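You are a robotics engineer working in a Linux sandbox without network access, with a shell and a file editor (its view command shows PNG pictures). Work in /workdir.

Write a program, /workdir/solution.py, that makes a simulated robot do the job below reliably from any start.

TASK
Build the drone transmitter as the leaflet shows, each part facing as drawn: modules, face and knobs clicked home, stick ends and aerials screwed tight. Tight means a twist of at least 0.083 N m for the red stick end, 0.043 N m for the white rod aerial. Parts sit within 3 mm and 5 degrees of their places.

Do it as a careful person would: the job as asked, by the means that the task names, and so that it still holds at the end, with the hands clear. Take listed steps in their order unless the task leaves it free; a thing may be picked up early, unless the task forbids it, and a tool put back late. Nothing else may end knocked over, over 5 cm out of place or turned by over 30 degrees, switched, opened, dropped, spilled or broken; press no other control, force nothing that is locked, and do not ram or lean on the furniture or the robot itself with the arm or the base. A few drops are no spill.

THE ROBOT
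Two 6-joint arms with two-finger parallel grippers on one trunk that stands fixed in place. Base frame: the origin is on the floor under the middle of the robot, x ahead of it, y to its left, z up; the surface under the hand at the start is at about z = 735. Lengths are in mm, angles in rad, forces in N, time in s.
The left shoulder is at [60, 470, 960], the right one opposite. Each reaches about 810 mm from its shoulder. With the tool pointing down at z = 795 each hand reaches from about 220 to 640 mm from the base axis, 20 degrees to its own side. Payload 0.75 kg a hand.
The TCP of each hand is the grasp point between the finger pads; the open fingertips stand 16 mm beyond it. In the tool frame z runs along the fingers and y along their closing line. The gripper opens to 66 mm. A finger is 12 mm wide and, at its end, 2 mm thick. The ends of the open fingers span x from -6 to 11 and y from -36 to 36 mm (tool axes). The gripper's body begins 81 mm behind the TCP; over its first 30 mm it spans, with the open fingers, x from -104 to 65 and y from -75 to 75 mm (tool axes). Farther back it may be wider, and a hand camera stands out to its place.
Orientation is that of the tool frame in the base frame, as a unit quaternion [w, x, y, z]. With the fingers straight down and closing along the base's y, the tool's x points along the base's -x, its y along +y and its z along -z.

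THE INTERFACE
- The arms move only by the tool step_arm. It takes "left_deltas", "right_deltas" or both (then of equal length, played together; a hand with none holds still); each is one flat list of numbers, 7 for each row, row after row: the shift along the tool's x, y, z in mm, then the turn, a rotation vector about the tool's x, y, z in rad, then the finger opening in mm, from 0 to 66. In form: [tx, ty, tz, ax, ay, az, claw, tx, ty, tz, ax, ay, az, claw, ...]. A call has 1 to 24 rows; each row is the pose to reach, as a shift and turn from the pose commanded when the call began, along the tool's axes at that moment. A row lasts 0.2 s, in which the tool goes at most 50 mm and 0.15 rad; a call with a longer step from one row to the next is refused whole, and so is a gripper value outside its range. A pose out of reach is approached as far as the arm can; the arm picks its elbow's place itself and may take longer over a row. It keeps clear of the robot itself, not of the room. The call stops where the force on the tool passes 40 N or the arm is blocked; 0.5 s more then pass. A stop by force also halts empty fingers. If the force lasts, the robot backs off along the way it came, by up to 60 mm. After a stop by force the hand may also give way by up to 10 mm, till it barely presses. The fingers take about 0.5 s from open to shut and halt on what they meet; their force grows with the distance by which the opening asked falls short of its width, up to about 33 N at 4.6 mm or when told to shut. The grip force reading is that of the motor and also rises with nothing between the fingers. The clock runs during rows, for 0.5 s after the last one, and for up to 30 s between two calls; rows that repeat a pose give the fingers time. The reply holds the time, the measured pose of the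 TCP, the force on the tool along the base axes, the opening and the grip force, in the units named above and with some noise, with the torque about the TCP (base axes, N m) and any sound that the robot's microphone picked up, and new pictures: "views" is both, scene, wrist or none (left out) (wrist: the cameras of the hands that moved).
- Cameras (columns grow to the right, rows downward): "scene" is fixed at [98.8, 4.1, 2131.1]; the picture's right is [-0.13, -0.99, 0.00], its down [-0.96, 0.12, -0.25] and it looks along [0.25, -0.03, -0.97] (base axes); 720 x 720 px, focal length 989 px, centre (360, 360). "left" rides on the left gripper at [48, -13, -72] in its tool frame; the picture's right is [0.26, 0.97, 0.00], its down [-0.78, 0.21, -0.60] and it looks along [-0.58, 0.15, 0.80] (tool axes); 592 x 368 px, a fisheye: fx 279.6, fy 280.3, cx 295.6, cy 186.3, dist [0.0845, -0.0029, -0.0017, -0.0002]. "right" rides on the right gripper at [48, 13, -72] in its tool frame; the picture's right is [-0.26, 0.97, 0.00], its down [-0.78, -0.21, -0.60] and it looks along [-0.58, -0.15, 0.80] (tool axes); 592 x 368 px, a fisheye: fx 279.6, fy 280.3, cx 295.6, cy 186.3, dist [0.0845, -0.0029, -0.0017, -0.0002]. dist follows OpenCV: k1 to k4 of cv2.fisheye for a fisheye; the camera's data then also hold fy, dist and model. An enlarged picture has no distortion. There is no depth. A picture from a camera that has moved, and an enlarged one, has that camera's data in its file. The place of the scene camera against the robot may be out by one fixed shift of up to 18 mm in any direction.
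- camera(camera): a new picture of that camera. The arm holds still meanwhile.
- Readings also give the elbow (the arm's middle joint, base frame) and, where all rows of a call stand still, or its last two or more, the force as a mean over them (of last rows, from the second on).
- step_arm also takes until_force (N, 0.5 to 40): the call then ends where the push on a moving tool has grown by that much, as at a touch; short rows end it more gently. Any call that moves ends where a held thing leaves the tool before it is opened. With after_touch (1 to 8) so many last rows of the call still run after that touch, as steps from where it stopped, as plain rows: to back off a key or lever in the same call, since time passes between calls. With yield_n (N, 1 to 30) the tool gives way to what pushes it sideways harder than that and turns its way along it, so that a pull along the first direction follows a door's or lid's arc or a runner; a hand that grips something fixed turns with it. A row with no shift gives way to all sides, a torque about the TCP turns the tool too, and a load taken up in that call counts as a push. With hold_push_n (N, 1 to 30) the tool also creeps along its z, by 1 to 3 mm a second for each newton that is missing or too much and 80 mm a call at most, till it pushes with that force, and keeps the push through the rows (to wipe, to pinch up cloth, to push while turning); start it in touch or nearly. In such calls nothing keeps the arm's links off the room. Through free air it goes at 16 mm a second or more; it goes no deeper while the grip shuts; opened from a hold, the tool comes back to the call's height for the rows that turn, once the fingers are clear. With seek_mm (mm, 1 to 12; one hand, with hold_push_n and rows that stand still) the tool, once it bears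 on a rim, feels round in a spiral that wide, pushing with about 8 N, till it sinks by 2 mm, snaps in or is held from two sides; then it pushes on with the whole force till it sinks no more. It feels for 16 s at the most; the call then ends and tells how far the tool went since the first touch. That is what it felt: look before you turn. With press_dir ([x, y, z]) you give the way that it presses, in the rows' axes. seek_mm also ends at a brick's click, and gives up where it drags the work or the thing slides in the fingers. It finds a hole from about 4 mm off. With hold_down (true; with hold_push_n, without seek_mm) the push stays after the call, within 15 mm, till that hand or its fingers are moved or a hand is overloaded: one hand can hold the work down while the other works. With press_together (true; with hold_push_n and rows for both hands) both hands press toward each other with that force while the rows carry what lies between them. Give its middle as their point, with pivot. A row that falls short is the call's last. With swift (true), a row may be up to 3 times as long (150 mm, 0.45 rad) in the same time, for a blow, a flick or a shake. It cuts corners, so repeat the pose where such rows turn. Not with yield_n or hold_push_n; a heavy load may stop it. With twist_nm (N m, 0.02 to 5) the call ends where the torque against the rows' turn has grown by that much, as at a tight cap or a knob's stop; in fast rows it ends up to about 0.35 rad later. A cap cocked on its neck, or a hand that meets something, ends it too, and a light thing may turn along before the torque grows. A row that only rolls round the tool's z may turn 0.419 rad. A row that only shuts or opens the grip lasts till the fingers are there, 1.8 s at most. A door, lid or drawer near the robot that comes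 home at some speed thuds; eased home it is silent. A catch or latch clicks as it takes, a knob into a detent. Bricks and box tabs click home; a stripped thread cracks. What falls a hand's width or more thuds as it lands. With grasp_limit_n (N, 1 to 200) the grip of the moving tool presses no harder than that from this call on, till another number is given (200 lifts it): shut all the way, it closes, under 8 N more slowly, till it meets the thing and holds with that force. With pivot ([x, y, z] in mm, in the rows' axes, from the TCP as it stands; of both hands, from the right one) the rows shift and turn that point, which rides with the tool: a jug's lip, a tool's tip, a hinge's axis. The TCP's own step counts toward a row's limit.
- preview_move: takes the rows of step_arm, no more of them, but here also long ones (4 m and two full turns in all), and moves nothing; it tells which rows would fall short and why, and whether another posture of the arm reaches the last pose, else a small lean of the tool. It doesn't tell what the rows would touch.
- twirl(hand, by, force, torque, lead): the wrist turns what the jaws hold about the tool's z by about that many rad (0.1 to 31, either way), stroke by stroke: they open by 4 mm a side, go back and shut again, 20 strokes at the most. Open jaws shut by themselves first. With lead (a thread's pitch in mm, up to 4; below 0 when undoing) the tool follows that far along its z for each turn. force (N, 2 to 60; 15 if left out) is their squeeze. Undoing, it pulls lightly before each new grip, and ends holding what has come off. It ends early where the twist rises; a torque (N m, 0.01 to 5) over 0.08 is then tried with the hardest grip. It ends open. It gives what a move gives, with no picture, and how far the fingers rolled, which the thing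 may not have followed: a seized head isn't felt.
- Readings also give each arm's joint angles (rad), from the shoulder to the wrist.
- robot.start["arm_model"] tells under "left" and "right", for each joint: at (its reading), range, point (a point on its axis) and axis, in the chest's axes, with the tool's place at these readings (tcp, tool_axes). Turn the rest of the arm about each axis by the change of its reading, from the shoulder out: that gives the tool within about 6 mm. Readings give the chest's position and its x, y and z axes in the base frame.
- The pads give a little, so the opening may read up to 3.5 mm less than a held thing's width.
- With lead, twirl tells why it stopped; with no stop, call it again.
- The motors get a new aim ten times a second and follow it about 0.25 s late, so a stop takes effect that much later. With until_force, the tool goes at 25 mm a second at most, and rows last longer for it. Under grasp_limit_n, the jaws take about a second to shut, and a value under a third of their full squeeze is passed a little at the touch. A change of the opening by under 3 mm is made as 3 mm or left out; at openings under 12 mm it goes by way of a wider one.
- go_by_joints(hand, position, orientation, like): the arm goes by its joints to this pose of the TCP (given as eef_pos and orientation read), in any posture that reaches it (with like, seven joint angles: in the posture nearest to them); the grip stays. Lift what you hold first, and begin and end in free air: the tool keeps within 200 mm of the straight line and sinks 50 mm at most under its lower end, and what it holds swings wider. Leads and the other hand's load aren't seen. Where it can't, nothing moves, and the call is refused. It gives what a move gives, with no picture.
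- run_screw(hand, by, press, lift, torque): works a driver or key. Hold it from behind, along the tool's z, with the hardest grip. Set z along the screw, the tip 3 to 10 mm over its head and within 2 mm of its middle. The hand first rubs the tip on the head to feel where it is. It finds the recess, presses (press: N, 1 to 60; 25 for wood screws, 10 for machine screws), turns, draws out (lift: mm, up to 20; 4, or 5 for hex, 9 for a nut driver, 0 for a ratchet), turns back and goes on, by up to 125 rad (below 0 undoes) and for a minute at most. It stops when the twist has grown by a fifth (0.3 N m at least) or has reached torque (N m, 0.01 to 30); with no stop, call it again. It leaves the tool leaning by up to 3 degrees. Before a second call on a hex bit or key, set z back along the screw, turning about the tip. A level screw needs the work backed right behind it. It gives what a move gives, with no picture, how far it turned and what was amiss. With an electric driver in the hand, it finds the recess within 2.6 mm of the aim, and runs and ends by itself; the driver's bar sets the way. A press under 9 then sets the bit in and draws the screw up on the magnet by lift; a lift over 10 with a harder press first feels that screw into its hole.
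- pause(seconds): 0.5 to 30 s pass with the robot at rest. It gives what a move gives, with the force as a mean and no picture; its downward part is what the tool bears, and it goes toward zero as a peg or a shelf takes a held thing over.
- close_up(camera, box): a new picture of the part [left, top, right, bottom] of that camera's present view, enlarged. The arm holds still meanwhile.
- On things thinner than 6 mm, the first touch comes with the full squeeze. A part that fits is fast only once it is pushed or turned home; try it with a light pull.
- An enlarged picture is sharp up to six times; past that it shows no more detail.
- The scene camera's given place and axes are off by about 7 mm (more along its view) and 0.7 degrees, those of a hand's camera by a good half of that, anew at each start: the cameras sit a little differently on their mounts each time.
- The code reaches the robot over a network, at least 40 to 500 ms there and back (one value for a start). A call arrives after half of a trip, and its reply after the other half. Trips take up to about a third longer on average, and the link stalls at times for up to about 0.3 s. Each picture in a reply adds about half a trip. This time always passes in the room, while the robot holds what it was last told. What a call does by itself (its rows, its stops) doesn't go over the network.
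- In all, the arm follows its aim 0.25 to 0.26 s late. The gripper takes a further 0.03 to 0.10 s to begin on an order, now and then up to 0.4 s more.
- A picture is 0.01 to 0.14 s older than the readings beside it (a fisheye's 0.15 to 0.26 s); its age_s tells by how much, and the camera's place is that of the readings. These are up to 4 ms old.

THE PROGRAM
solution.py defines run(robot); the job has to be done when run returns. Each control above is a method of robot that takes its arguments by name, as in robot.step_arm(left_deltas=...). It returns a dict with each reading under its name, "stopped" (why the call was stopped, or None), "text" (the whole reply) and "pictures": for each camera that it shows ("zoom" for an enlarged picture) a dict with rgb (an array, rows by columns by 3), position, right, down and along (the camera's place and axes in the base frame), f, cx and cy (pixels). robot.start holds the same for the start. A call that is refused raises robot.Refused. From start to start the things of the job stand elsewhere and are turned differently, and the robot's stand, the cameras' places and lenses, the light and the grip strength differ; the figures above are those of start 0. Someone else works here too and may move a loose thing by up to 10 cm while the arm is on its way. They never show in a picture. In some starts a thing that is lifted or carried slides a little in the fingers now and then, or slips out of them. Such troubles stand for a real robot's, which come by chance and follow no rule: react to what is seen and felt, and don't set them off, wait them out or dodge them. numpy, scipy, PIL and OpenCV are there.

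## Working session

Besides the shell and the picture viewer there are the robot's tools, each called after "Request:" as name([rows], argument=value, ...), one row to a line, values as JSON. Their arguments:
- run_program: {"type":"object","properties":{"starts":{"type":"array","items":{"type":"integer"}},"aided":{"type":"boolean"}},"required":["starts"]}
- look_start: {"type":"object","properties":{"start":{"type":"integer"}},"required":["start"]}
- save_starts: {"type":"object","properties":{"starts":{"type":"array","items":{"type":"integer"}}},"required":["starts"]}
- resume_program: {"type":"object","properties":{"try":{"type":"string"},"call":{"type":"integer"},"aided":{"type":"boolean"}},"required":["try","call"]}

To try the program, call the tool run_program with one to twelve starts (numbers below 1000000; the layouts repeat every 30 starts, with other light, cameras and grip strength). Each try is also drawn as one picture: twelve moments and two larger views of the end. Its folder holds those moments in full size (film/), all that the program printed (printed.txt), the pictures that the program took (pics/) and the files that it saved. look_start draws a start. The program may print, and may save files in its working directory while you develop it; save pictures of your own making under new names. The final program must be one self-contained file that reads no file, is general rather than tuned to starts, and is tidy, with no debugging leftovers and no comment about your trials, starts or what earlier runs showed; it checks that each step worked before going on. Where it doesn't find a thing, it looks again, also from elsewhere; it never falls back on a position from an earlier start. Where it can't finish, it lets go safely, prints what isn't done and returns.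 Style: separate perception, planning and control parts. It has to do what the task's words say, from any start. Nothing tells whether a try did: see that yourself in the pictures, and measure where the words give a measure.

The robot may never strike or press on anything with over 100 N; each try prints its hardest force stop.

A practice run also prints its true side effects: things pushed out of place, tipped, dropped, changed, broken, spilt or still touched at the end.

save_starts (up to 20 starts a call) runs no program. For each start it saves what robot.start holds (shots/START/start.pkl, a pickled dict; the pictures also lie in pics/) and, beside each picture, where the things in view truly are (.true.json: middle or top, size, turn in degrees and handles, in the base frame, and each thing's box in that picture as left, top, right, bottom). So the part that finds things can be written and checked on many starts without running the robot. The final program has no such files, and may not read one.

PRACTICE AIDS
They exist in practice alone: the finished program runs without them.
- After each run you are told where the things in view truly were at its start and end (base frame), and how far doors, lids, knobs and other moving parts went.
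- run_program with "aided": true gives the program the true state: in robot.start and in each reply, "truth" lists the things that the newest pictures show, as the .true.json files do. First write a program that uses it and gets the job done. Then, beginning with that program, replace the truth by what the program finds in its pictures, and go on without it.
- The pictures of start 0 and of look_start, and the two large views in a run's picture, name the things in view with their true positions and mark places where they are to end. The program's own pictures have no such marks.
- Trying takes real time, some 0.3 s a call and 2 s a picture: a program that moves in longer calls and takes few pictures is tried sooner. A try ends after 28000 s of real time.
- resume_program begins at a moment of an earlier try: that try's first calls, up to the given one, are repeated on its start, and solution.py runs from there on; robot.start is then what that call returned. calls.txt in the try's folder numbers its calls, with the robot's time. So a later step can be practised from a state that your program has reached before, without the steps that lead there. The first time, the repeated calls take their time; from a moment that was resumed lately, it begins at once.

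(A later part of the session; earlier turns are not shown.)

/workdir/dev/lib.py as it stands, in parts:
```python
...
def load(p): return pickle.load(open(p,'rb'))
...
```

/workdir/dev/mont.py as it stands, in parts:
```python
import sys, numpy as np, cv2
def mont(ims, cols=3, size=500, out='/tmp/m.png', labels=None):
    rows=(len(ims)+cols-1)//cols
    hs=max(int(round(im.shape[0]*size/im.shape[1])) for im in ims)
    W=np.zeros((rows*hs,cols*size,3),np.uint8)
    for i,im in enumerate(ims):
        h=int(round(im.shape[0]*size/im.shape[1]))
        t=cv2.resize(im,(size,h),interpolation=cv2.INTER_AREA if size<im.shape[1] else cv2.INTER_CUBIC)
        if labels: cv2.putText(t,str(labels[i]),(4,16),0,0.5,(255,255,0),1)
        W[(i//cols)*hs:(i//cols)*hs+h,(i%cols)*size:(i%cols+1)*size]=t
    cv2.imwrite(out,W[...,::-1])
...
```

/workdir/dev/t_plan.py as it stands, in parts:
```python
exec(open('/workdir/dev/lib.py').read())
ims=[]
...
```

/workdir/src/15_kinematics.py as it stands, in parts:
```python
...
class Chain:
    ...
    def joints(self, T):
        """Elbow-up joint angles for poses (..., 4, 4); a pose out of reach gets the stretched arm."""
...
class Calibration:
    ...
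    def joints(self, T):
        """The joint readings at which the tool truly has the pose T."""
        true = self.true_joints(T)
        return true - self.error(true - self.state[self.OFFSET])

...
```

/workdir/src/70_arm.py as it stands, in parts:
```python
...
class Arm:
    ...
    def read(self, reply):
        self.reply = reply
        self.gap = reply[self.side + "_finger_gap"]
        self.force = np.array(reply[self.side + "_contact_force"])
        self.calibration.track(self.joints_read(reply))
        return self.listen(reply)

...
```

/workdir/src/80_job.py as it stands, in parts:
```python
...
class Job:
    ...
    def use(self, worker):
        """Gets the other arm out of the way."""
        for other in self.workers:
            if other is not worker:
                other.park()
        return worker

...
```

Request:
run_program(starts=[1,3,5,6,9,10,11,12])

```text
start 1: the program ran to its end; ended at 430 s after 335 calls; force stops 0; side effects: none; picture: runs/032_start1/film.png
truly, at the start (base frame, mm): grey transmitter base middle [513.0, -116.0, 749.0], turned 38.0 degrees; green transmitter board middle [543.0, 370.0, 743.0], turned -74.0 degrees; teal transmitter battery middle [365.0, 193.0, 747.0], turned -105.0 degrees; control stick unit middle [510.0, 98.0, 762.0], turned -161.0 degrees; orange toggle switch unit middle [323.0, 54.0, 761.0], turned -162.0 degrees; silver vibration motor middle [423.0, 354.0, 748.0], turned -155.0 degrees; control stick unit middle [614.0, 57.0, 762.0], turned -167.0 degrees; orange toggle switch unit middle [328.0, -86.0, 761.0], turned 97.0 degrees; silver vibration motor middle [450.0, 46.0, 748.0], turned 32.0 degrees; blue display module middle [642.0, 240.0, 744.0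], turned 129.0 degrees; silver radio module middle [345.0, 4.0, 744.0], turned -174.0 degrees; cream transmitter face middle [532.0, -380.0, 751.0], turned 103.0 degrees; red stick end middle [371.0, 40.0, 741.0], turned -25.0 degrees; yellow-topped knob middle [394.0, -301.0, 742.0], turned -176.0 degrees; white rod aerial middle [379.0, -373.0, 793.0], turned -121.0 degrees; red stick end middle [304.0, -171.0, 741.0], turned 172.0 degrees
truly, at the end (base frame, mm): grey transmitter base middle [421.0, -215.0, 749.0], turned 38.0 degrees; green transmitter board middle [419.0, -212.0, 749.0], turned 38.0 degrees; teal transmitter battery middle [457.0, -260.0, 753.0], turned 38.0 degrees; control stick unit middle [510.0, 98.0, 762.0], turned -161.0 degrees; orange toggle switch unit middle [323.0, 54.0, 761.0], turned -162.0 degrees; silver vibration motor middle [423.0, 354.0, 748.0], turned -155.0 degrees; control stick unit middle [614.0, 57.0, 762.0], turned -167.0 degrees; orange toggle switch unit middle [328.0, -86.0, 761.0], turned 97.0 degrees; silver vibration motor middle [450.0, 46.0, 748.0], turned 32.0 degrees; blue display module middle [642.0, 240.0, 744.0], turned 129.0 degrees; silver radio module middle [345.0, 4.0, 744.0], turned -174.0 degrees; cream transmitter face middle [532.0, -380.0, 751.0], turned 103.0 degrees; red stick end middle [371.0, 40.0, 741.0], turned -25.0 degrees; yellow-topped knob middle [418.0, -497.0, 742.0], turned -176.0 degrees; white rod aerial middle [379.0, -373.0, 793.0], turned -121.0 degrees; red stick end middle [304.0, -171.0, 741.0], turned 172.0 degrees
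stuck dev stop

start 3: the program ran to its end; ended at 517 s after 521 calls; force stops 0; side effects: none; picture: runs/032_start3/film.png
truly, at the start (base frame, mm): grey transmitter base middle [544.0, 152.0, 749.0], turned 70.0 degrees; green transmitter board middle [357.0, 453.0, 743.0], turned 170.0 degrees; teal transmitter battery middle [294.0, 117.0, 747.0], turned -148.0 degrees; control stick unit middle [596.0, 383.0, 762.0], turned 80.0 degrees; orange toggle switch unit middle [302.0, 302.0, 761.0], turned 163.0 degrees; silver vibration motor middle [278.0, 217.0, 748.0], turned -164.0 degrees; control stick unit middle [384.0, 253.0, 762.0], turned 101.0 degrees; orange toggle switch unit middle [322.0, 538.0, 761.0], turned -23.0 degrees; silver vibration motor middle [368.0, 65.0, 748.0], turned 59.0 degrees; blue display module middle [474.0, 542.0, 744.0], turned -73.0 degrees; silver radio module middle [407.0, 49.0, 744.0], turned 99.0 degrees; cream transmitter face middle [505.0, -94.0, 751.0], turned 79.0 degrees; red stick end middle [280.0, -222.0, 741.0], turned 169.0 degrees; yellow-topped knob middle [306.0, -36.0, 742.0], turned -169.0 degrees; white rod aerial middle [426.0, -257.0, 793.0], turned -99.0 degrees; red stick end middle [344.0, -125.0, 741.0], turned 108.0 degrees
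truly, at the end (base frame, mm): grey transmitter base middle [371.0, -139.0, 749.0], turned 41.0 degrees; green transmitter board middle [369.0, -137.0, 749.0], turned 41.0 degrees; teal transmitter battery middle [409.0, -182.0, 753.0], turned 41.0 degrees; control stick unit middle [596.0, 383.0, 762.0], turned 80.0 degrees; orange toggle switch unit middle [302.0, 302.0, 761.0], turned 163.0 degrees; silver vibration motor middle [278.0, 217.0, 748.0], turned -164.0 degrees; control stick unit middle [384.0, 253.0, 762.0], turned 101.0 degrees; orange toggle switch unit middle [322.0, 538.0, 761.0], turned -23.0 degrees; silver vibration motor middle [368.0, 65.0, 748.0], turned 59.0 degrees; blue display module middle [474.0, 542.0, 744.0], turned -73.0 degrees; silver radio module middle [280.0, 22.0, 744.0], turned 91.0 degrees; cream transmitter face middle [537.0, -397.0, 751.0], turned 60.0 degrees; red stick end middle [280.0, -222.0, 741.0], turned 169.0 degrees; yellow-topped knob middle [306.0, -36.0, 742.0], turned -169.0 degrees; white rod aerial middle [426.0, -257.0, 793.0], turned -99.0 degrees; red stick end middle [375.0, -419.0, 741.0], turned -150.0 degrees
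stuck dev stop

start 5: the program ran to its end; ended at 442 s after 368 calls; force stops 0; side effects: none; picture: runs/032_start5/film.png
truly, at the start (base frame, mm): grey transmitter base middle [475.0, -131.0, 749.0], turned -178.0 degrees; green transmitter board middle [551.0, 59.0, 743.0], turned 9.0 degrees; teal transmitter battery middle [623.0, -123.0, 747.0], turned 41.0 degrees; control stick unit middle [482.0, 336.0, 762.0], turned 135.0 degrees; orange toggle switch unit middle [616.0, 121.0, 761.0], turned 87.0 degrees; silver vibration motor middle [491.0, 9.0, 748.0], turned -70.0 degrees; control stick unit middle [456.0, 80.0, 762.0], turned -17.0 degrees; orange toggle switch unit middle [304.0, 234.0, 761.0], turned -142.0 degrees; silver vibration motor middle [460.0, 234.0, 748.0], turned -118.0 degrees; blue display module middle [367.0, 73.0, 744.0], turned 48.0 degrees; silver radio module middle [397.0, -260.0, 744.0], turned 147.0 degrees; cream transmitter face middle [542.0, -358.0, 751.0], turned 37.0 degrees; red stick end middle [285.0, 46.0, 741.0], turned -93.0 degrees; yellow-topped knob middle [326.0, -122.0, 742.0], turned -97.0 degrees; white rod aerial middle [378.0, -366.0, 793.0], turned -95.0 degrees; red stick end middle [534.0, -17.0, 741.0], turned 113.0 degrees
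truly, at the end (base frame, mm): grey transmitter base middle [437.0, -216.0, 749.0], turned -163.0 degrees; green transmitter board middle [438.0, -220.0, 749.0], turned -163.0 degrees; teal transmitter battery middle [420.0, -162.0, 753.0], turned -163.0 degrees; control stick unit middle [482.0, 336.0, 762.0], turned 135.0 degrees; orange toggle switch unit middle [616.0, 121.0, 761.0], turned 87.0 degrees; silver vibration motor middle [491.0, 9.0, 748.0], turned -70.0 degrees; control stick unit middle [456.0, 80.0, 762.0], turned -17.0 degrees; orange toggle switch unit middle [304.0, 234.0, 761.0], turned -142.0 degrees; silver vibration motor middle [460.0, 234.0, 748.0], turned -118.0 degrees; blue display module middle [367.0, 73.0, 744.0], turned 48.0 degrees; silver radio module middle [439.0, -517.0, 744.0], turned 120.0 degrees; cream transmitter face middle [542.0, -358.0, 751.0], turned 37.0 degrees; red stick end middle [285.0, 46.0, 741.0], turned -93.0 degrees; yellow-topped knob middle [326.0, -122.0, 742.0], turned -97.0 degrees; white rod aerial middle [378.0, -366.0, 793.0], turned -95.0 degrees; red stick end middle [534.0, -17.0, 741.0], turned 113.0 degrees
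stuck dev stop

start 6: the program ran to its end; ended at 336 s after 280 calls; force stops 0; side effects: none; picture: runs/032_start6/film.png
truly, at the start (base frame, mm): grey transmitter base middle [472.0, -120.0, 749.0], turned 80.0 degrees; green transmitter board middle [502.0, 53.0, 743.0], turned 91.0 degrees; teal transmitter battery middle [331.0, -90.0, 747.0], turned -139.0 degrees; control stick unit middle [600.0, 277.0, 762.0], turned 43.0 degrees; orange toggle switch unit middle [452.0, 347.0, 761.0], turned 21.0 degrees; silver vibration motor middle [285.0, 46.0, 748.0], turned 14.0 degrees; control stick unit middle [335.0, -14.0, 762.0], turned 175.0 degrees; orange toggle switch unit middle [565.0, 4.0, 761.0], turned 101.0 degrees; silver vibration motor middle [581.0, 82.0, 748.0], turned -115.0 degrees; blue display module middle [456.0, 149.0, 744.0], turned 54.0 degrees; silver radio module middle [399.0, 240.0, 744.0], turned 146.0 degrees; cream transmitter face middle [551.0, -457.0, 751.0], turned 95.0 degrees; red stick end middle [437.0, 70.0, 741.0], turned -124.0 degrees; yellow-topped knob middle [642.0, -106.0, 742.0], turned 68.0 degrees; white rod aerial middle [373.0, -333.0, 793.0], turned -125.0 degrees; red stick end middle [338.0, 41.0, 741.0], turned -78.0 degrees
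truly, at the end (base frame, mm): grey transmitter base middle [437.0, -199.0, 749.0], turned 126.0 degrees; green transmitter board middle [434.0, -201.0, 749.0], turned 126.0 degrees; teal transmitter battery middle [484.0, -166.0, 753.0], turned 126.0 degrees; control stick unit middle [600.0, 277.0, 762.0], turned 43.0 degrees; orange toggle switch unit middle [452.0, 347.0, 761.0], turned 21.0 degrees; silver vibration motor middle [285.0, 46.0, 748.0], turned 14.0 degrees; control stick unit middle [335.0, -14.0, 762.0], turned 175.0 degrees; orange toggle switch unit middle [565.0, 4.0, 761.0], turned 101.0 degrees; silver vibration motor middle [581.0, 82.0, 748.0], turned -115.0 degrees; blue display module middle [456.0, 149.0, 744.0], turned 54.0 degrees; silver radio module middle [399.0, 240.0, 744.0], turned 146.0 degrees; cream transmitter face middle [551.0, -457.0, 751.0], turned 95.0 degrees; red stick end middle [437.0, 70.0, 741.0], turned -124.0 degrees; yellow-topped knob middle [642.0, -106.0, 742.0], turned 68.0 degrees; white rod aerial middle [373.0, -333.0, 793.0], turned -125.0 degrees; red stick end middle [338.0, 41.0, 741.0], turned -78.0 degrees
stuck dev stop

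start 9: the program ran to its end; ended at 401 s after 364 calls; force stops 0; side effects: none; picture: runs/032_start9/film.png
truly, at the start (base frame, mm): grey transmitter base middle [493.0, -79.0, 749.0], turned 23.0 degrees; green transmitter board middle [541.0, 237.0, 743.0], turned 46.0 degrees; teal transmitter battery middle [336.0, -65.0, 747.0], turned 137.0 degrees; control stick unit middle [312.0, 229.0, 762.0], turned -171.0 degrees; orange toggle switch unit middle [574.0, 119.0, 761.0], turned -27.0 degrees; silver vibration motor middle [411.0, 312.0, 748.0], turned 111.0 degrees; control stick unit middle [425.0, 138.0, 762.0], turned -38.0 degrees; orange toggle switch unit middle [493.0, 307.0, 761.0], turned 113.0 degrees; silver vibration motor middle [528.0, 109.0, 748.0], turned 75.0 degrees; blue display module middle [311.0, 119.0, 744.0], turned -139.0 degrees; silver radio module middle [620.0, 124.0, 744.0], turned -46.0 degrees; cream transmitter face middle [444.0, -474.0, 751.0], turned -180.0 degrees; red stick end middle [426.0, -250.0, 741.0], turned 177.0 degrees; yellow-topped knob middle [348.0, 62.0, 742.0], turned -38.0 degrees; white rod aerial middle [364.0, -304.0, 793.0], turned -107.0 degrees; red stick end middle [271.0, -67.0, 741.0], turned 56.0 degrees
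truly, at the end (base frame, mm): grey transmitter base middle [437.0, -186.0, 749.0], turned 37.0 degrees; green transmitter board middle [435.0, -183.0, 749.0], turned 37.0 degrees; teal transmitter battery middle [472.0, -232.0, 753.0], turned 37.0 degrees; control stick unit middle [312.0, 229.0, 762.0], turned -171.0 degrees; orange toggle switch unit middle [574.0, 119.0, 761.0], turned -27.0 degrees; silver vibration motor middle [411.0, 312.0, 748.0], turned 111.0 degrees; control stick unit middle [425.0, 138.0, 762.0], turned -38.0 degrees; orange toggle switch unit middle [493.0, 307.0, 761.0], turned 113.0 degrees; silver vibration motor middle [528.0, 109.0, 748.0], turned 75.0 degrees; blue display module middle [311.0, 119.0, 744.0], turned -139.0 degrees; silver radio module middle [620.0, 124.0, 744.0], turned -46.0 degrees; cream transmitter face middle [444.0, -474.0, 751.0], turned -180.0 degrees; red stick end middle [476.0, -618.0, 741.0], turned -180.0 degrees; yellow-topped knob middle [348.0, 62.0, 742.0], turned -38.0 degrees; white rod aerial middle [364.0, -304.0, 793.0], turned -107.0 degrees; red stick end middle [271.0, -67.0, 741.0], turned 56.0 degrees
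stuck dev stop

start 10: the program ran to its end; ended at 448 s after 388 calls; force stops 0; side effects: none; picture: runs/032_start10/film.png
truly, at the start (base frame, mm): grey transmitter base middle [520.0, -24.0, 749.0], turned -89.0 degrees; green transmitter board middle [598.0, 137.0, 743.0], turned 113.0 degrees; teal transmitter battery middle [504.0, 375.0, 747.0], turned 120.0 degrees; control stick unit middle [648.0, -30.0, 762.0], turned 168.0 degrees; orange toggle switch unit middle [477.0, 278.0, 761.0], turned 44.0 degrees; silver vibration motor middle [293.0, 197.0, 748.0], turned 22.0 degrees; control stick unit middle [365.0, 102.0, 762.0], turned 161.0 degrees; orange toggle switch unit middle [376.0, 203.0, 761.0], turned 20.0 degrees; silver vibration motor middle [328.0, -142.0, 748.0], turned -147.0 degrees; blue display module middle [678.0, 186.0, 744.0], turned -73.0 degrees; silver radio module middle [548.0, 270.0, 744.0], turned 171.0 degrees; cream transmitter face middle [535.0, -318.0, 751.0], turned 52.0 degrees; red stick end middle [334.0, 48.0, 741.0], turned -10.0 degrees; yellow-topped knob middle [478.0, 144.0, 742.0], turned -154.0 degrees; white rod aerial middle [379.0, -329.0, 793.0], turned -117.0 degrees; red stick end middle [369.0, -236.0, 741.0], turned 118.0 degrees
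truly, at the end (base frame, mm): grey transmitter base middle [436.0, -200.0, 749.0], turned -120.0 degrees; green transmitter board middle [440.0, -202.0, 749.0], turned -120.0 degrees; teal transmitter battery middle [387.0, -172.0, 753.0], turned -120.0 degrees; control stick unit middle [648.0, -30.0, 762.0], turned 168.0 degrees; orange toggle switch unit middle [477.0, 278.0, 761.0], turned 44.0 degrees; silver vibration motor middle [293.0, 197.0, 748.0], turned 22.0 degrees; control stick unit middle [365.0, 102.0, 762.0], turned 161.0 degrees; orange toggle switch unit middle [376.0, 203.0, 761.0], turned 20.0 degrees; silver vibration motor middle [328.0, -142.0, 748.0], turned -147.0 degrees; blue display module middle [678.0, 186.0, 744.0], turned -73.0 degrees; silver radio module middle [548.0, 270.0, 744.0], turned 171.0 degrees; cream transmitter face middle [542.0, -323.0, 751.0], turned 52.0 degrees; red stick end middle [334.0, 48.0, 741.0], turned -10.0 degrees; yellow-topped knob middle [478.0, 144.0, 742.0], turned -154.0 degrees; white rod aerial middle [379.0, -329.0, 793.0], turned -117.0 degrees; red stick end middle [340.0, -55.0, 741.0], turned 30.0 degrees
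stuck the board cannot be found

start 11: the program ran to its end; ended at 397 s after 346 calls; force stops 0; side effects: none; picture: runs/032_start11/film.png
truly, at the start (base frame, mm): grey transmitter base middle [581.0, -23.0, 749.0], turned 3.0 degrees; green transmitter board middle [654.0, 274.0, 743.0], turned 169.0 degrees; teal transmitter battery middle [441.0, 149.0, 747.0], turned 99.0 degrees; control stick unit middle [568.0, 109.0, 762.0], turned -9.0 degrees; orange toggle switch unit middle [305.0, 220.0, 761.0], turned 128.0 degrees; silver vibration motor middle [497.0, 316.0, 748.0], turned 104.0 degrees; control stick unit middle [362.0, 243.0, 762.0], turned 11.0 degrees; orange toggle switch unit middle [536.0, 190.0, 761.0], turned -133.0 degrees; silver vibration motor middle [452.0, 87.0, 748.0], turned -69.0 degrees; blue display module middle [485.0, 370.0, 744.0], turned 58.0 degrees; silver radio module middle [542.0, 349.0, 744.0], turned -75.0 degrees; cream transmitter face middle [377.0, -95.0, 751.0], turned 85.0 degrees; red stick end middle [385.0, 296.0, 741.0], turned 146.0 degrees; yellow-topped knob middle [341.0, -297.0, 742.0], turned 114.0 degrees; white rod aerial middle [465.0, -266.0, 793.0], turned -124.0 degrees; red stick end middle [352.0, -235.0, 741.0], turned 97.0 degrees
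truly, at the end (base frame, mm): grey transmitter base middle [386.0, -155.0, 749.0], turned 18.0 degrees; green transmitter board middle [385.0, -152.0, 749.0], turned 18.0 degrees; teal transmitter battery middle [404.0, -210.0, 753.0], turned 18.0 degrees; control stick unit middle [568.0, 109.0, 762.0], turned -9.0 degrees; orange toggle switch unit middle [305.0, 220.0, 761.0], turned 128.0 degrees; silver vibration motor middle [497.0, 316.0, 748.0], turned 104.0 degrees; control stick unit middle [362.0, 243.0, 762.0], turned 11.0 degrees; orange toggle switch unit middle [536.0, 190.0, 761.0], turned -133.0 degrees; silver vibration motor middle [452.0, 87.0, 748.0], turned -69.0 degrees; blue display module middle [485.0, 370.0, 744.0], turned 58.0 degrees; silver radio module middle [542.0, 349.0, 744.0], turned -75.0 degrees; cream transmitter face middle [478.0, -457.0, 751.0], turned 60.0 degrees; red stick end middle [385.0, 296.0, 741.0], turned 146.0 degrees; yellow-topped knob middle [341.0, -297.0, 742.0], turned 114.0 degrees; white rod aerial middle [465.0, -266.0, 793.0], turned -124.0 degrees; red stick end middle [576.0, -536.0, 741.0], turned 150.0 degrees
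stuck dev stop

start 12: the program ran to its end; ended at 343 s after 284 calls; force stops 0; side effects: none; picture: runs/032_start12/film.png
truly, at the start (base frame, mm): grey transmitter base middle [443.0, -107.0, 749.0], turned 16.0 degrees; green transmitter board middle [510.0, 141.0, 743.0], turned 84.0 degrees; teal transmitter battery middle [607.0, -58.0, 747.0], turned 134.0 degrees; control stick unit middle [358.0, 376.0, 762.0], turned -68.0 degrees; orange toggle switch unit middle [431.0, 324.0, 761.0], turned -161.0 degrees; silver vibration motor middle [312.0, -97.0, 748.0], turned -94.0 degrees; control stick unit middle [624.0, 233.0, 762.0], turned -54.0 degrees; orange toggle switch unit middle [312.0, 123.0, 761.0], turned 60.0 degrees; silver vibration motor middle [496.0, 84.0, 748.0], turned 111.0 degrees; blue display module middle [692.0, 221.0, 744.0], turned 118.0 degrees; silver radio module middle [371.0, 181.0, 744.0], turned -26.0 degrees; cream transmitter face middle [539.0, -364.0, 751.0], turned -14.0 degrees; red stick end middle [580.0, -206.0, 741.0], turned 147.0 degrees; yellow-topped knob middle [623.0, -201.0, 742.0], turned 11.0 degrees; white rod aerial middle [365.0, -308.0, 793.0], turned -65.0 degrees; red stick end middle [424.0, 85.0, 741.0], turned 66.0 degrees
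truly, at the end (base frame, mm): grey transmitter base middle [401.0, -164.0, 749.0], turned 16.0 degrees; green transmitter board middle [401.0, -160.0, 749.0], turned 16.0 degrees; teal transmitter battery middle [417.0, -219.0, 753.0], turned 16.0 degrees; control stick unit middle [358.0, 376.0, 762.0], turned -68.0 degrees; orange toggle switch unit middle [431.0, 324.0, 761.0], turned -161.0 degrees; silver vibration motor middle [312.0, -97.0, 748.0], turned -94.0 degrees; control stick unit middle [624.0, 233.0, 762.0], turned -54.0 degrees; orange toggle switch unit middle [312.0, 123.0, 761.0], turned 60.0 degrees; blue display module middle [692.0, 221.0, 744.0], turned 118.0 degrees; silver radio module middle [371.0, 181.0, 744.0], turned -26.0 degrees; cream transmitter face middle [539.0, -364.0, 751.0], turned -14.0 degrees; red stick end middle [580.0, -206.0, 741.0], turned 147.0 degrees; yellow-topped knob middle [623.0, -201.0, 742.0], turned 11.0 degrees; white rod aerial middle [365.0, -308.0, 793.0], turned -65.0 degrees; red stick end middle [424.0, 85.0, 741.0], turned 66.0 degrees; yellow-topped knob middle [300.0, 41.0, 742.0], turned -56.0 degrees
stuck dev stop
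```

```bash
cd /workdir; python3 dev/sum.py 032; W=150 dev/lg 032_start10 1 215 300 | head -70
```

```text
032_start1 (2) 335:STUCK dev stop; END 335 calls, t 429 cpu 15
032_start3 (2) 274:battery does not come down on table; 521:STUCK dev stop; END 521 calls, t 517 cpu 21
032_start5 (2) 368:STUCK dev stop; END 368 calls, t 441 cpu 15
032_start6 (2) 64:knob is not where it was; 280:STUCK dev stop; END 280 calls, t 336 cpu 15
032_start9 (2) 241:board does not come down on table; 364:STUCK dev stop; END 364 calls, t 401 cpu 15
032_start10 (1) 215:insp battery s0.76 [-0.8 1.5 -3.5|-1.5 -0.0 0.5]; 287:board slipped out; 388:STUCK the board cannot be found; END 388 calls, t 448 cpu 19
032_start11 (2) 346:STUCK dev stop; END 346 calls, t 397 cpu 15
032_start12 (2) 284:STUCK dev stop; END 284 calls, t 342 cpu 13
215 inspect battery support 0 0.76 [-0.8 1.5 -3.5 | -1.5 -0.0 0.5] clicked False
215 CHECKPOINT t 224 cpu 12
217 take left board [603.0 136.5 742.2] lean 20 cost 2.5
220   locate board [-0.6 0.6 -0.3 | 0.2 0.1 -0.0]
223   locate board [0.4 0.4 2.3 | 0.1 -0.0 -0.1]
225   at grip [0.6 0.4 -0.7 | -0.1 -0.0 0.0]
226   gap 16.3 of 18.0 [1.2 0.2 0.0 | -0.0 -0.2 -0.0]
229   load support 0.66 [-0.4 0.1 -0.6 | -0.4 -0.0 0.0]
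229 leave board [422.5 -17.5 735.0] 1.00
234   load support 0.67 [0.0 -0.0 0.0 | -0.0 0.0 -0.0]
236   press f 0 height 2.8 miss [-1.9 0.5 -2.8 | -0.1 0.7 -0.1] F [1.5 -1.2 1.0] gap 16.30 wait 1
237   press f 0 height 2.9 miss [-1.9 0.6 -2.9 | -0.1 0.7 -0.1] F [1.2 0.1 0.2] gap 16.30 wait 2
238   press f 0 height 2.8 miss [-1.2 1.0 -2.8 | 0.1 0.4 -0.2] F [-0.2 0.4 3.9] gap 16.30 wait 0
239   press f 2 height 2.7 miss [-0.8 1.4 -2.7 | 0.2 0.4 0.2] F [0.9 -1.4 2.4] gap 16.30 wait 1
240   press f 2 height 2.6 miss [-1.2 0.7 -2.6 | 0.1 0.5 -0.3] F [4.2 -7.0 5.3] gap 16.30 wait 2
241   press f 2 height 2.0 miss [-1.0 0.3 -2.0 | 0.0 0.5 -0.3] F [2.0 -2.9 8.9] gap 16.30 wait 0
242   press f 3 height 2.1 miss [-0.9 0.4 -2.1 | 0.0 0.5 -0.3] F [0.6 -2.0 3.8] gap 16.30 wait 1
243   press f 3 height 2.0 miss [-0.9 0.3 -2.0 | 0.0 0.5 -0.3] F [1.3 -1.9 4.5] gap 16.30 wait 2
244   press f 3 height 2.1 miss [-1.0 0.3 -2.1 | 0.0 0.5 -0.3] F [-1.0 2.5 12.3] gap 16.30 wait 0
245   press f 4 height 2.1 miss [-0.9 0.4 -2.1 | -0.1 0.4 -0.3] F [-1.0 1.5 4.1] gap 16.30 wait 1
246   press f 4 height 2.1 miss [-0.7 0.1 -2.1 | -0.2 0.4 -0.2] F [-1.8 2.9 3.3] gap 16.30 wait 2
252   locate board [-0.7 1.9 -3.5 | 0.3 0.2 -0.3]
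252 CHECKPOINT t 264 cpu 13
253 take right board [422.4 -15.7 739.4] lean 0 cost 2.1
256   locate board [-0.3 -0.1 2.8 | -0.1 -0.1 0.1]
259   locate board [0.5 0.1 2.4 | -0.0 -0.0 -0.1]
265   at grip [-0.2 -0.3 -1.0 | -0.2 -0.0 0.0]
266   gap 16.3 of 18.0 [0.3 0.0 -2.2 | 0.0 -0.2 0.1]
269   load support 0.64 [-0.6 0.0 0.6 | -0.0 -0.2 -0.1]
269 insert board [0.0 14.0 6.0]
273   base support 0.72 [-1.0 1.9 -1.3 | 0.0 0.2 -0.0]
283   load support 0.72 [-0.0 -0.0 -0.1 | -0.0 -0.1 0.0]
283   base support 0.72 [0.0 0.2 0.9 | 0.1 0.0 -0.0]
283   align [-0.2 -0.2 1.4 | 0.0 0.3 -0.2]
284   press f 0 height 12.9 miss [-0.5 -0.5 -12.9 | 0.0 0.3 0.2] F [-3.1 -2.6 3.1] gap 16.30 wait 0
285   press f -1 height 11.5 miss [-0.3 -0.2 -11.5 | 0.1 0.3 -0.0] F [-5.2 -3.4 4.2] gap 16.30 wait 0
286   press f -0 height 9.0 miss [-0.5 -1.4 -9.0 | -0.0 0.4 -0.0] F [-1.3 -0.9 2.6] gap 0.00 wait 0
287 REPLY step_arm stopped in row 1 (right hand): the held thing left the tool; the commanded pose is now the measured one []
287   press f -1 height 8.6 miss [-0.9 -1.4 -8.6 | -0.0 0.5 -0.1] F [3.8 1.5 0.1] gap 0.00 wait 0
287 SETBACK the board slipped out
292 blob [575.2 -408.7 745.0] 187 None
295 blob [575.3 -406.8 745.0] 119 None
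300 blob [584.7 -389.9 745.0] 485 None
```

```bash
cd /workdir && W=130 dev/lg 032_start3 1 250 275 | cut -c1-125| head -24; cat > /tmp/a.py <<'E'
exec(open('/workdir/dev/lib.py').read())
def J(run):
    f=open(f'/workdir/runs/{run}/joints.pkl','rb'); out=[]
    try:
        while True: out.append(pickle.load(f))
    except Exception: return out
import matplotlib; matplotlib.use('Agg'); import matplotlib.pyplot as plt
fig,ax=plt.subplots(4,4,figsize=(16,11))
for a,(s,side) in zip(ax.ravel(),[(s,h) for s in (1,3,5,6,9,10,11,12) for h in ('right','left')]):
    D=[d for d in J('032_start%d'%s) if d['side']==side and 'press' not in d['by'] and 'grip' not in d['by']]
    j=1
    lead=np.array([d['way'][-1][j]-d['q'][j] for d in D])*1e3; mv=np.array([d['q'][j]-d['q0'][j] for d in D])*1e3; lv=np.array([d['lever'][1] for d in D])
    last=np.array([d['way'][-1][j]-(d['way'][-3][j] if len(d['way'])>2 else d['before'][j]) for d in D])*1e3
    big=abs(mv)>15; sm=(abs(mv)>2)&~big
    a.scatter(lv[big],lead[big],c=np.where(last[big]>0,'r','b'),s=12); a.scatter(lv[sm],lead[sm],c=np.where(mv[sm]>0,'orange','c'),s=12); a.scatter(lv[abs(mv)<2],lead[abs(mv)<2],c='k',s=2)
    a.set_title(f'{s} {side}'); a.grid(); a.set_ylim(-55,35); a.set_xlim(.6,2)
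plt.tight_layout(); plt.savefig('/tmp/m.png',dpi=85)
E
python3 /tmp/a.py
```

```text
254   at grip [0.5 -0.1 0.1 | 0.1 0.3 -0.4]
255   gap 29.2 of 30.0 [0.1 -0.4 0.1 | 0.1 0.3 -0.0]
258   load support 0.59 [-0.2 0.1 -0.5 | 0.3 -0.3 0.3]
258 leave battery [362.5 2.5 735.0] 1.00
263   load support 0.55 [0.0 -0.1 -0.2 | 0.2 -0.1 -0.0]
269   press f 0 height 4.7 miss [-1.4 2.1 -4.7 | 0.2 0.2 -0.2] F [-5.9 10.5 0.2] gap 29.20 wait 0
270   press f 3 height 4.7 miss [-0.2 2.4 -4.7 | 0.3 -0.1 -0.4] F [1.3 -3.9 -0.9] gap 29.20 wait 1
271   press f 3 height 4.6 miss [0.4 0.4 -4.6 | -0.3 -0.2 -0.1] F [-0.8 2.8 -1.2] gap 29.20 wait 2
272   press f 3 height 4.9 miss [-0.3 2.2 -4.9 | 0.2 -0.0 -0.1] F [-0.6 2.4 2.0] gap 29.20 wait 0
273   press f 4 height 4.7 miss [0.3 0.9 -4.7 | -0.2 -0.2 -0.1] F [-2.2 3.4 -0.9] gap 29.20 wait 1
274   press f 4 height 4.7 miss [0.4 0.9 -4.7 | -0.2 -0.2 -0.1] F [1.5 -3.3 -0.8] gap 29.20 wait 2
274 SETBACK the battery does not come down on the table
274 leave battery [299.1 117.0 735.0] 1.00Traceback (most recent call last):
  File "/tmp/a.py", line 7, in <module>
    import matplotlib; matplotlib.use('Agg'); import matplotlib.pyplot as plt
    ^^^^^^^^^^^^^^^^^
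ModuleNotFoundError: No module named 'matplotlib'
```

View /tmp/m.png

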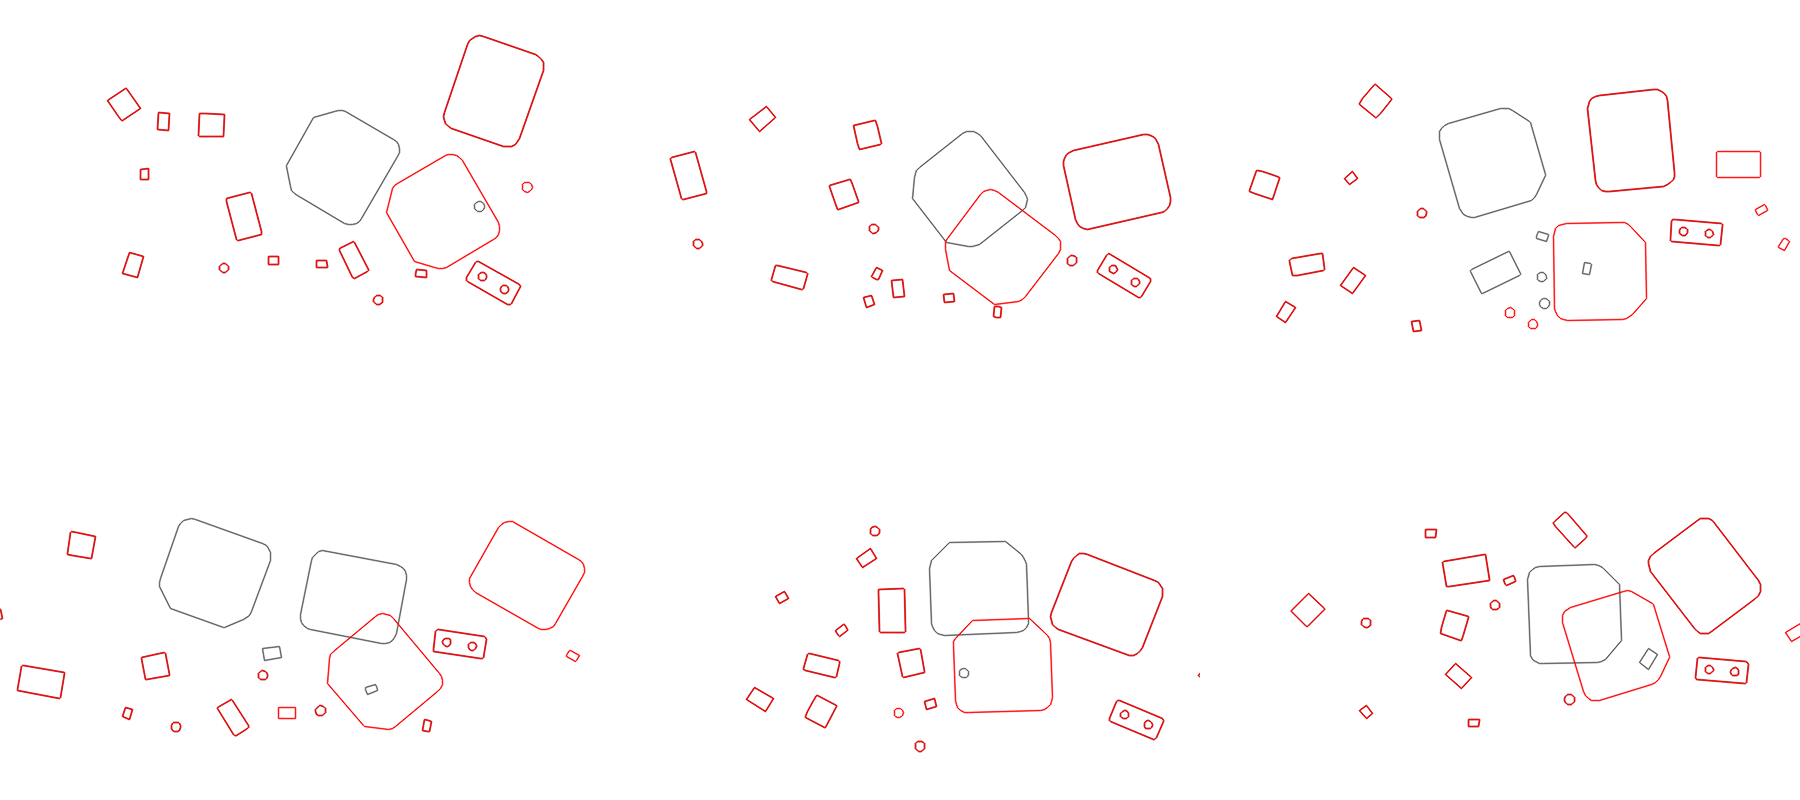

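```bash
cd /workdir && cat >> dev/lib.py <<'E'
def JJ(run):
    f=open(f'/workdir/runs/{run}/joints.pkl','rb'); out=[]
    try:
        while True: out.append(pickle.load(f))
    except Exception: return out
def scatter(series,xl,yl,title='',size=(360,260),grid=(.2,10)):
    im=np.full((size[1],size[0],3),255,np.uint8); X=lambda x:int((x-xl[0])/(xl[1]-xl[0])*size[0]); Y=lambda y:int((yl[1]-y)/(yl[1]-yl[0])*size[1])
    for x in np.arange(np.ceil(xl[0]/grid[0])*grid[0],xl[1],grid[0]): cv2.line(im,(X(x),0),(X(x),size[1]),(225,)*3); cv2.putText(im,'%g'%round(x,2),(X(x),size[1]-3),0,.33,(0,0,0))
    for y in np.arange(np.ceil(yl[0]/grid[1])*grid[1],yl[1],grid[1]): cv2.line(im,(0,Y(y)),(size[0],Y(y)),(225,)*3 if y else (120,)*3); cv2.putText(im,'%g'%y,(1,Y(y)),0,.33,(0,0,0))
    for xs,ys,c,r in series:
        for x,y in zip(xs,ys): cv2.circle(im,(X(x),Y(y)),r,c,-1)
    cv2.putText(im,title,(40,14),0,.5,(0,0,0)); cv2.rectangle(im,(0,0),size,(0,0,0)); return im
def sheet(ims,cols): cv2.imwrite('/tmp/m.png',np.vstack([np.hstack(ims[k:k+cols]) for k in range(0,len(ims),cols)])[...,::-1])
E
cat > /tmp/a.py <<'E'
exec(open('/workdir/dev/lib.py').read())
j=int(sys.argv[1]); ims=[]
for s,side in [(s,h) for s in (1,3,5,6,9,10,11,12) for h in ('right','left')]:
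    D=[d for d in JJ('032_start%d'%s) if d['side']==side and 'press' not in d['by'] and 'grip' not in d['by']]
    lead=np.array([d['way'][-1][j]-d['q'][j] for d in D])*1e3; mv=np.array([d['q'][j]-d['q0'][j] for d in D])*1e3; lv=np.array([d['lever'][j] for d in D])
    last=np.array([d['way'][-1][j]-(d['way'][-3][j] if len(d['way'])>2 else d['before'][j]) for d in D])*1e3
    big=abs(mv)>15; sm=(abs(mv)>2)&~big
    S=[(lv[k],lead[k],c,r) for k,c,r in ((abs(mv)<2,(0,0,0),1),(big&(last>0),(255,0,0),2),(big&(last<0),(0,0,255),2),(sm&(mv>0),(255,160,0),2),(sm&(mv<0),(0,200,200),2))]
    ims.append(scatter(S,(.8,2.1) if j==1 else (-.2,1.3),(-55,35) if j==1 else (-30,25),f'{s} {side}'))
sheet(ims,4)
E
python3 /tmp/a.py 1
```

```text
(no output)
```

View /tmp/m.png

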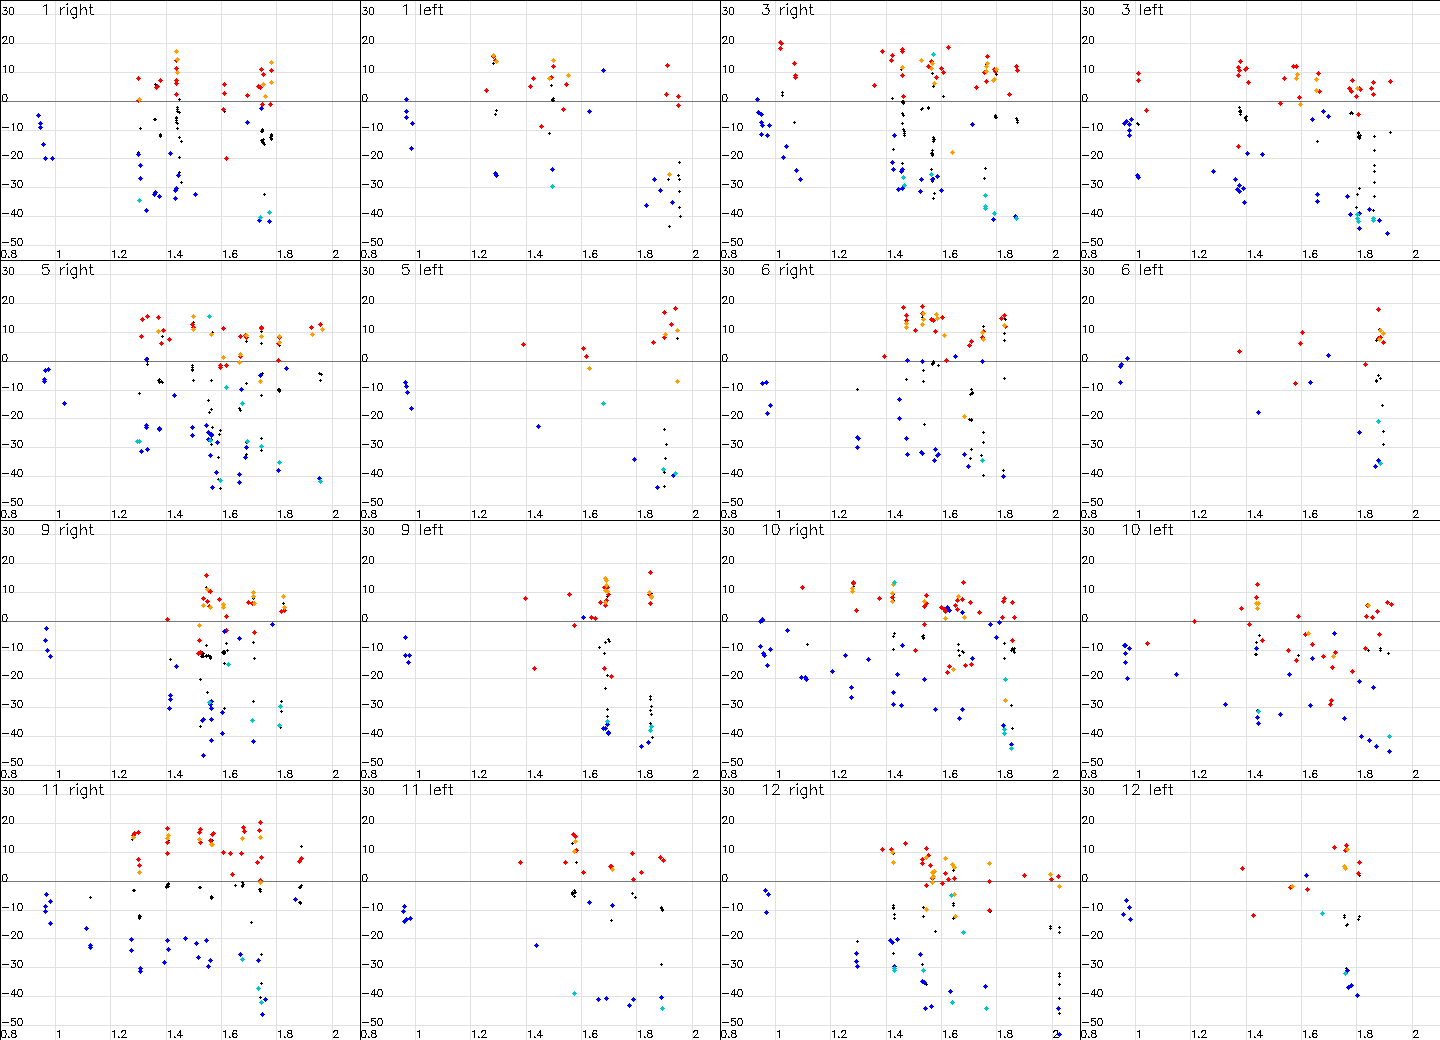

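```bash
cd /workdir && cat > /tmp/a.py <<'E'
exec(open('/workdir/dev/lib.py').read())
ims=[]
runs=[(s,h) for s in (1,3,5,6,9,10,11,12) for h in ('right','left')]
D=[dict(d,r=k) for k,(s,side) in enumerate(runs) for d in JJ('032_start%d'%s) if d['side']==side and 'press' not in d['by'] and 'grip' not in d['by'] and not(d['load']=='base')]
st=np.array(['step_joints' in d['by'] for d in D]); R=np.array([d['r'] for d in D]); sl=np.array(['straight' in d['by'] for d in D])
for j in range(6):
    lead=np.array([d['way'][-1][j]-d['q'][j] for d in D])*1e3; mv=np.array([d['q'][j]-d['q0'][j] for d in D])*1e3; lv=np.array([d['lever'][j] for d in D])
    k=st&(abs(mv)>2); s=np.sign(mv)
    for it in range(4):
        A=np.c_[np.ones(len(D)),lv,s,s*abs(lv),s*np.minimum(abs(mv),20)/10,np.eye(16)[R]]
        x=np.linalg.solve(A[k].T@A[k]+np.diag([0,.01,0,.01,0]+[1]*16),A[k].T@lead[k]); res=lead-A@x; sd=res[k].std(); k=st&(abs(mv)>2)&(abs(res)<2.8*sd)
    print(j,'n',k.sum(),(st&(abs(mv)>2)).sum(),'centre,lever,half,half*lever,half*move',x[:5],'run sd %.1f'%x[5:].std(),'res %.1f'%sd,'lever range',np.percentile(lv[k],[5,95]))
    c=lead-A[:,[0,1]]@x[:2]-x[5:][R]
    S=[(mv[m],c[m],col,1) for m,col in ((sl,(0,170,0)),(st,(255,0,0)))]
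    ims.append(scatter(S,(-30,30),(-35,35) if j==1 else (-18,18),'joint %d'%j,(480,400),(5,5)))
sheet(ims,3)
E
python3 /tmp/a.py
```

```text
0 n 35 35 centre,lever,half,half*lever,half*move [-0.26  0.    0.04  0.    5.43] run sd 1.0 res 2.8 lever range [0. 0.]
1 n 141 149 centre,lever,half,half*lever,half*move [ 11.05 -14.12  12.09   6.32  -3.08] run sd 2.0 res 3.4 lever range [1.3 1.9]
2 n 176 178 centre,lever,half,half*lever,half*move [-16.02  22.72  11.58  -8.57  -0.49] run sd 2.1 res 4.6 lever range [0.68 0.98]
3 n 377 384 centre,lever,half,half*lever,half*move [ -1.92  22.12   4.17 -28.65  -0.2 ] run sd 6.4 res 7.4 lever range [-0.06  0.04]
4 n 401 402 centre,lever,half,half*lever,half*move [ -2.85 -43.67   2.41  -8.46   0.03] run sd 1.2 res 4.7 lever range [-0.07  0.09]
5 n 248 258 centre,lever,half,half*lever,half*move [ 0.47 -0.   -2.3   0.    2.37] run sd 4.6 res 4.4 lever range [-0.  0.]
```

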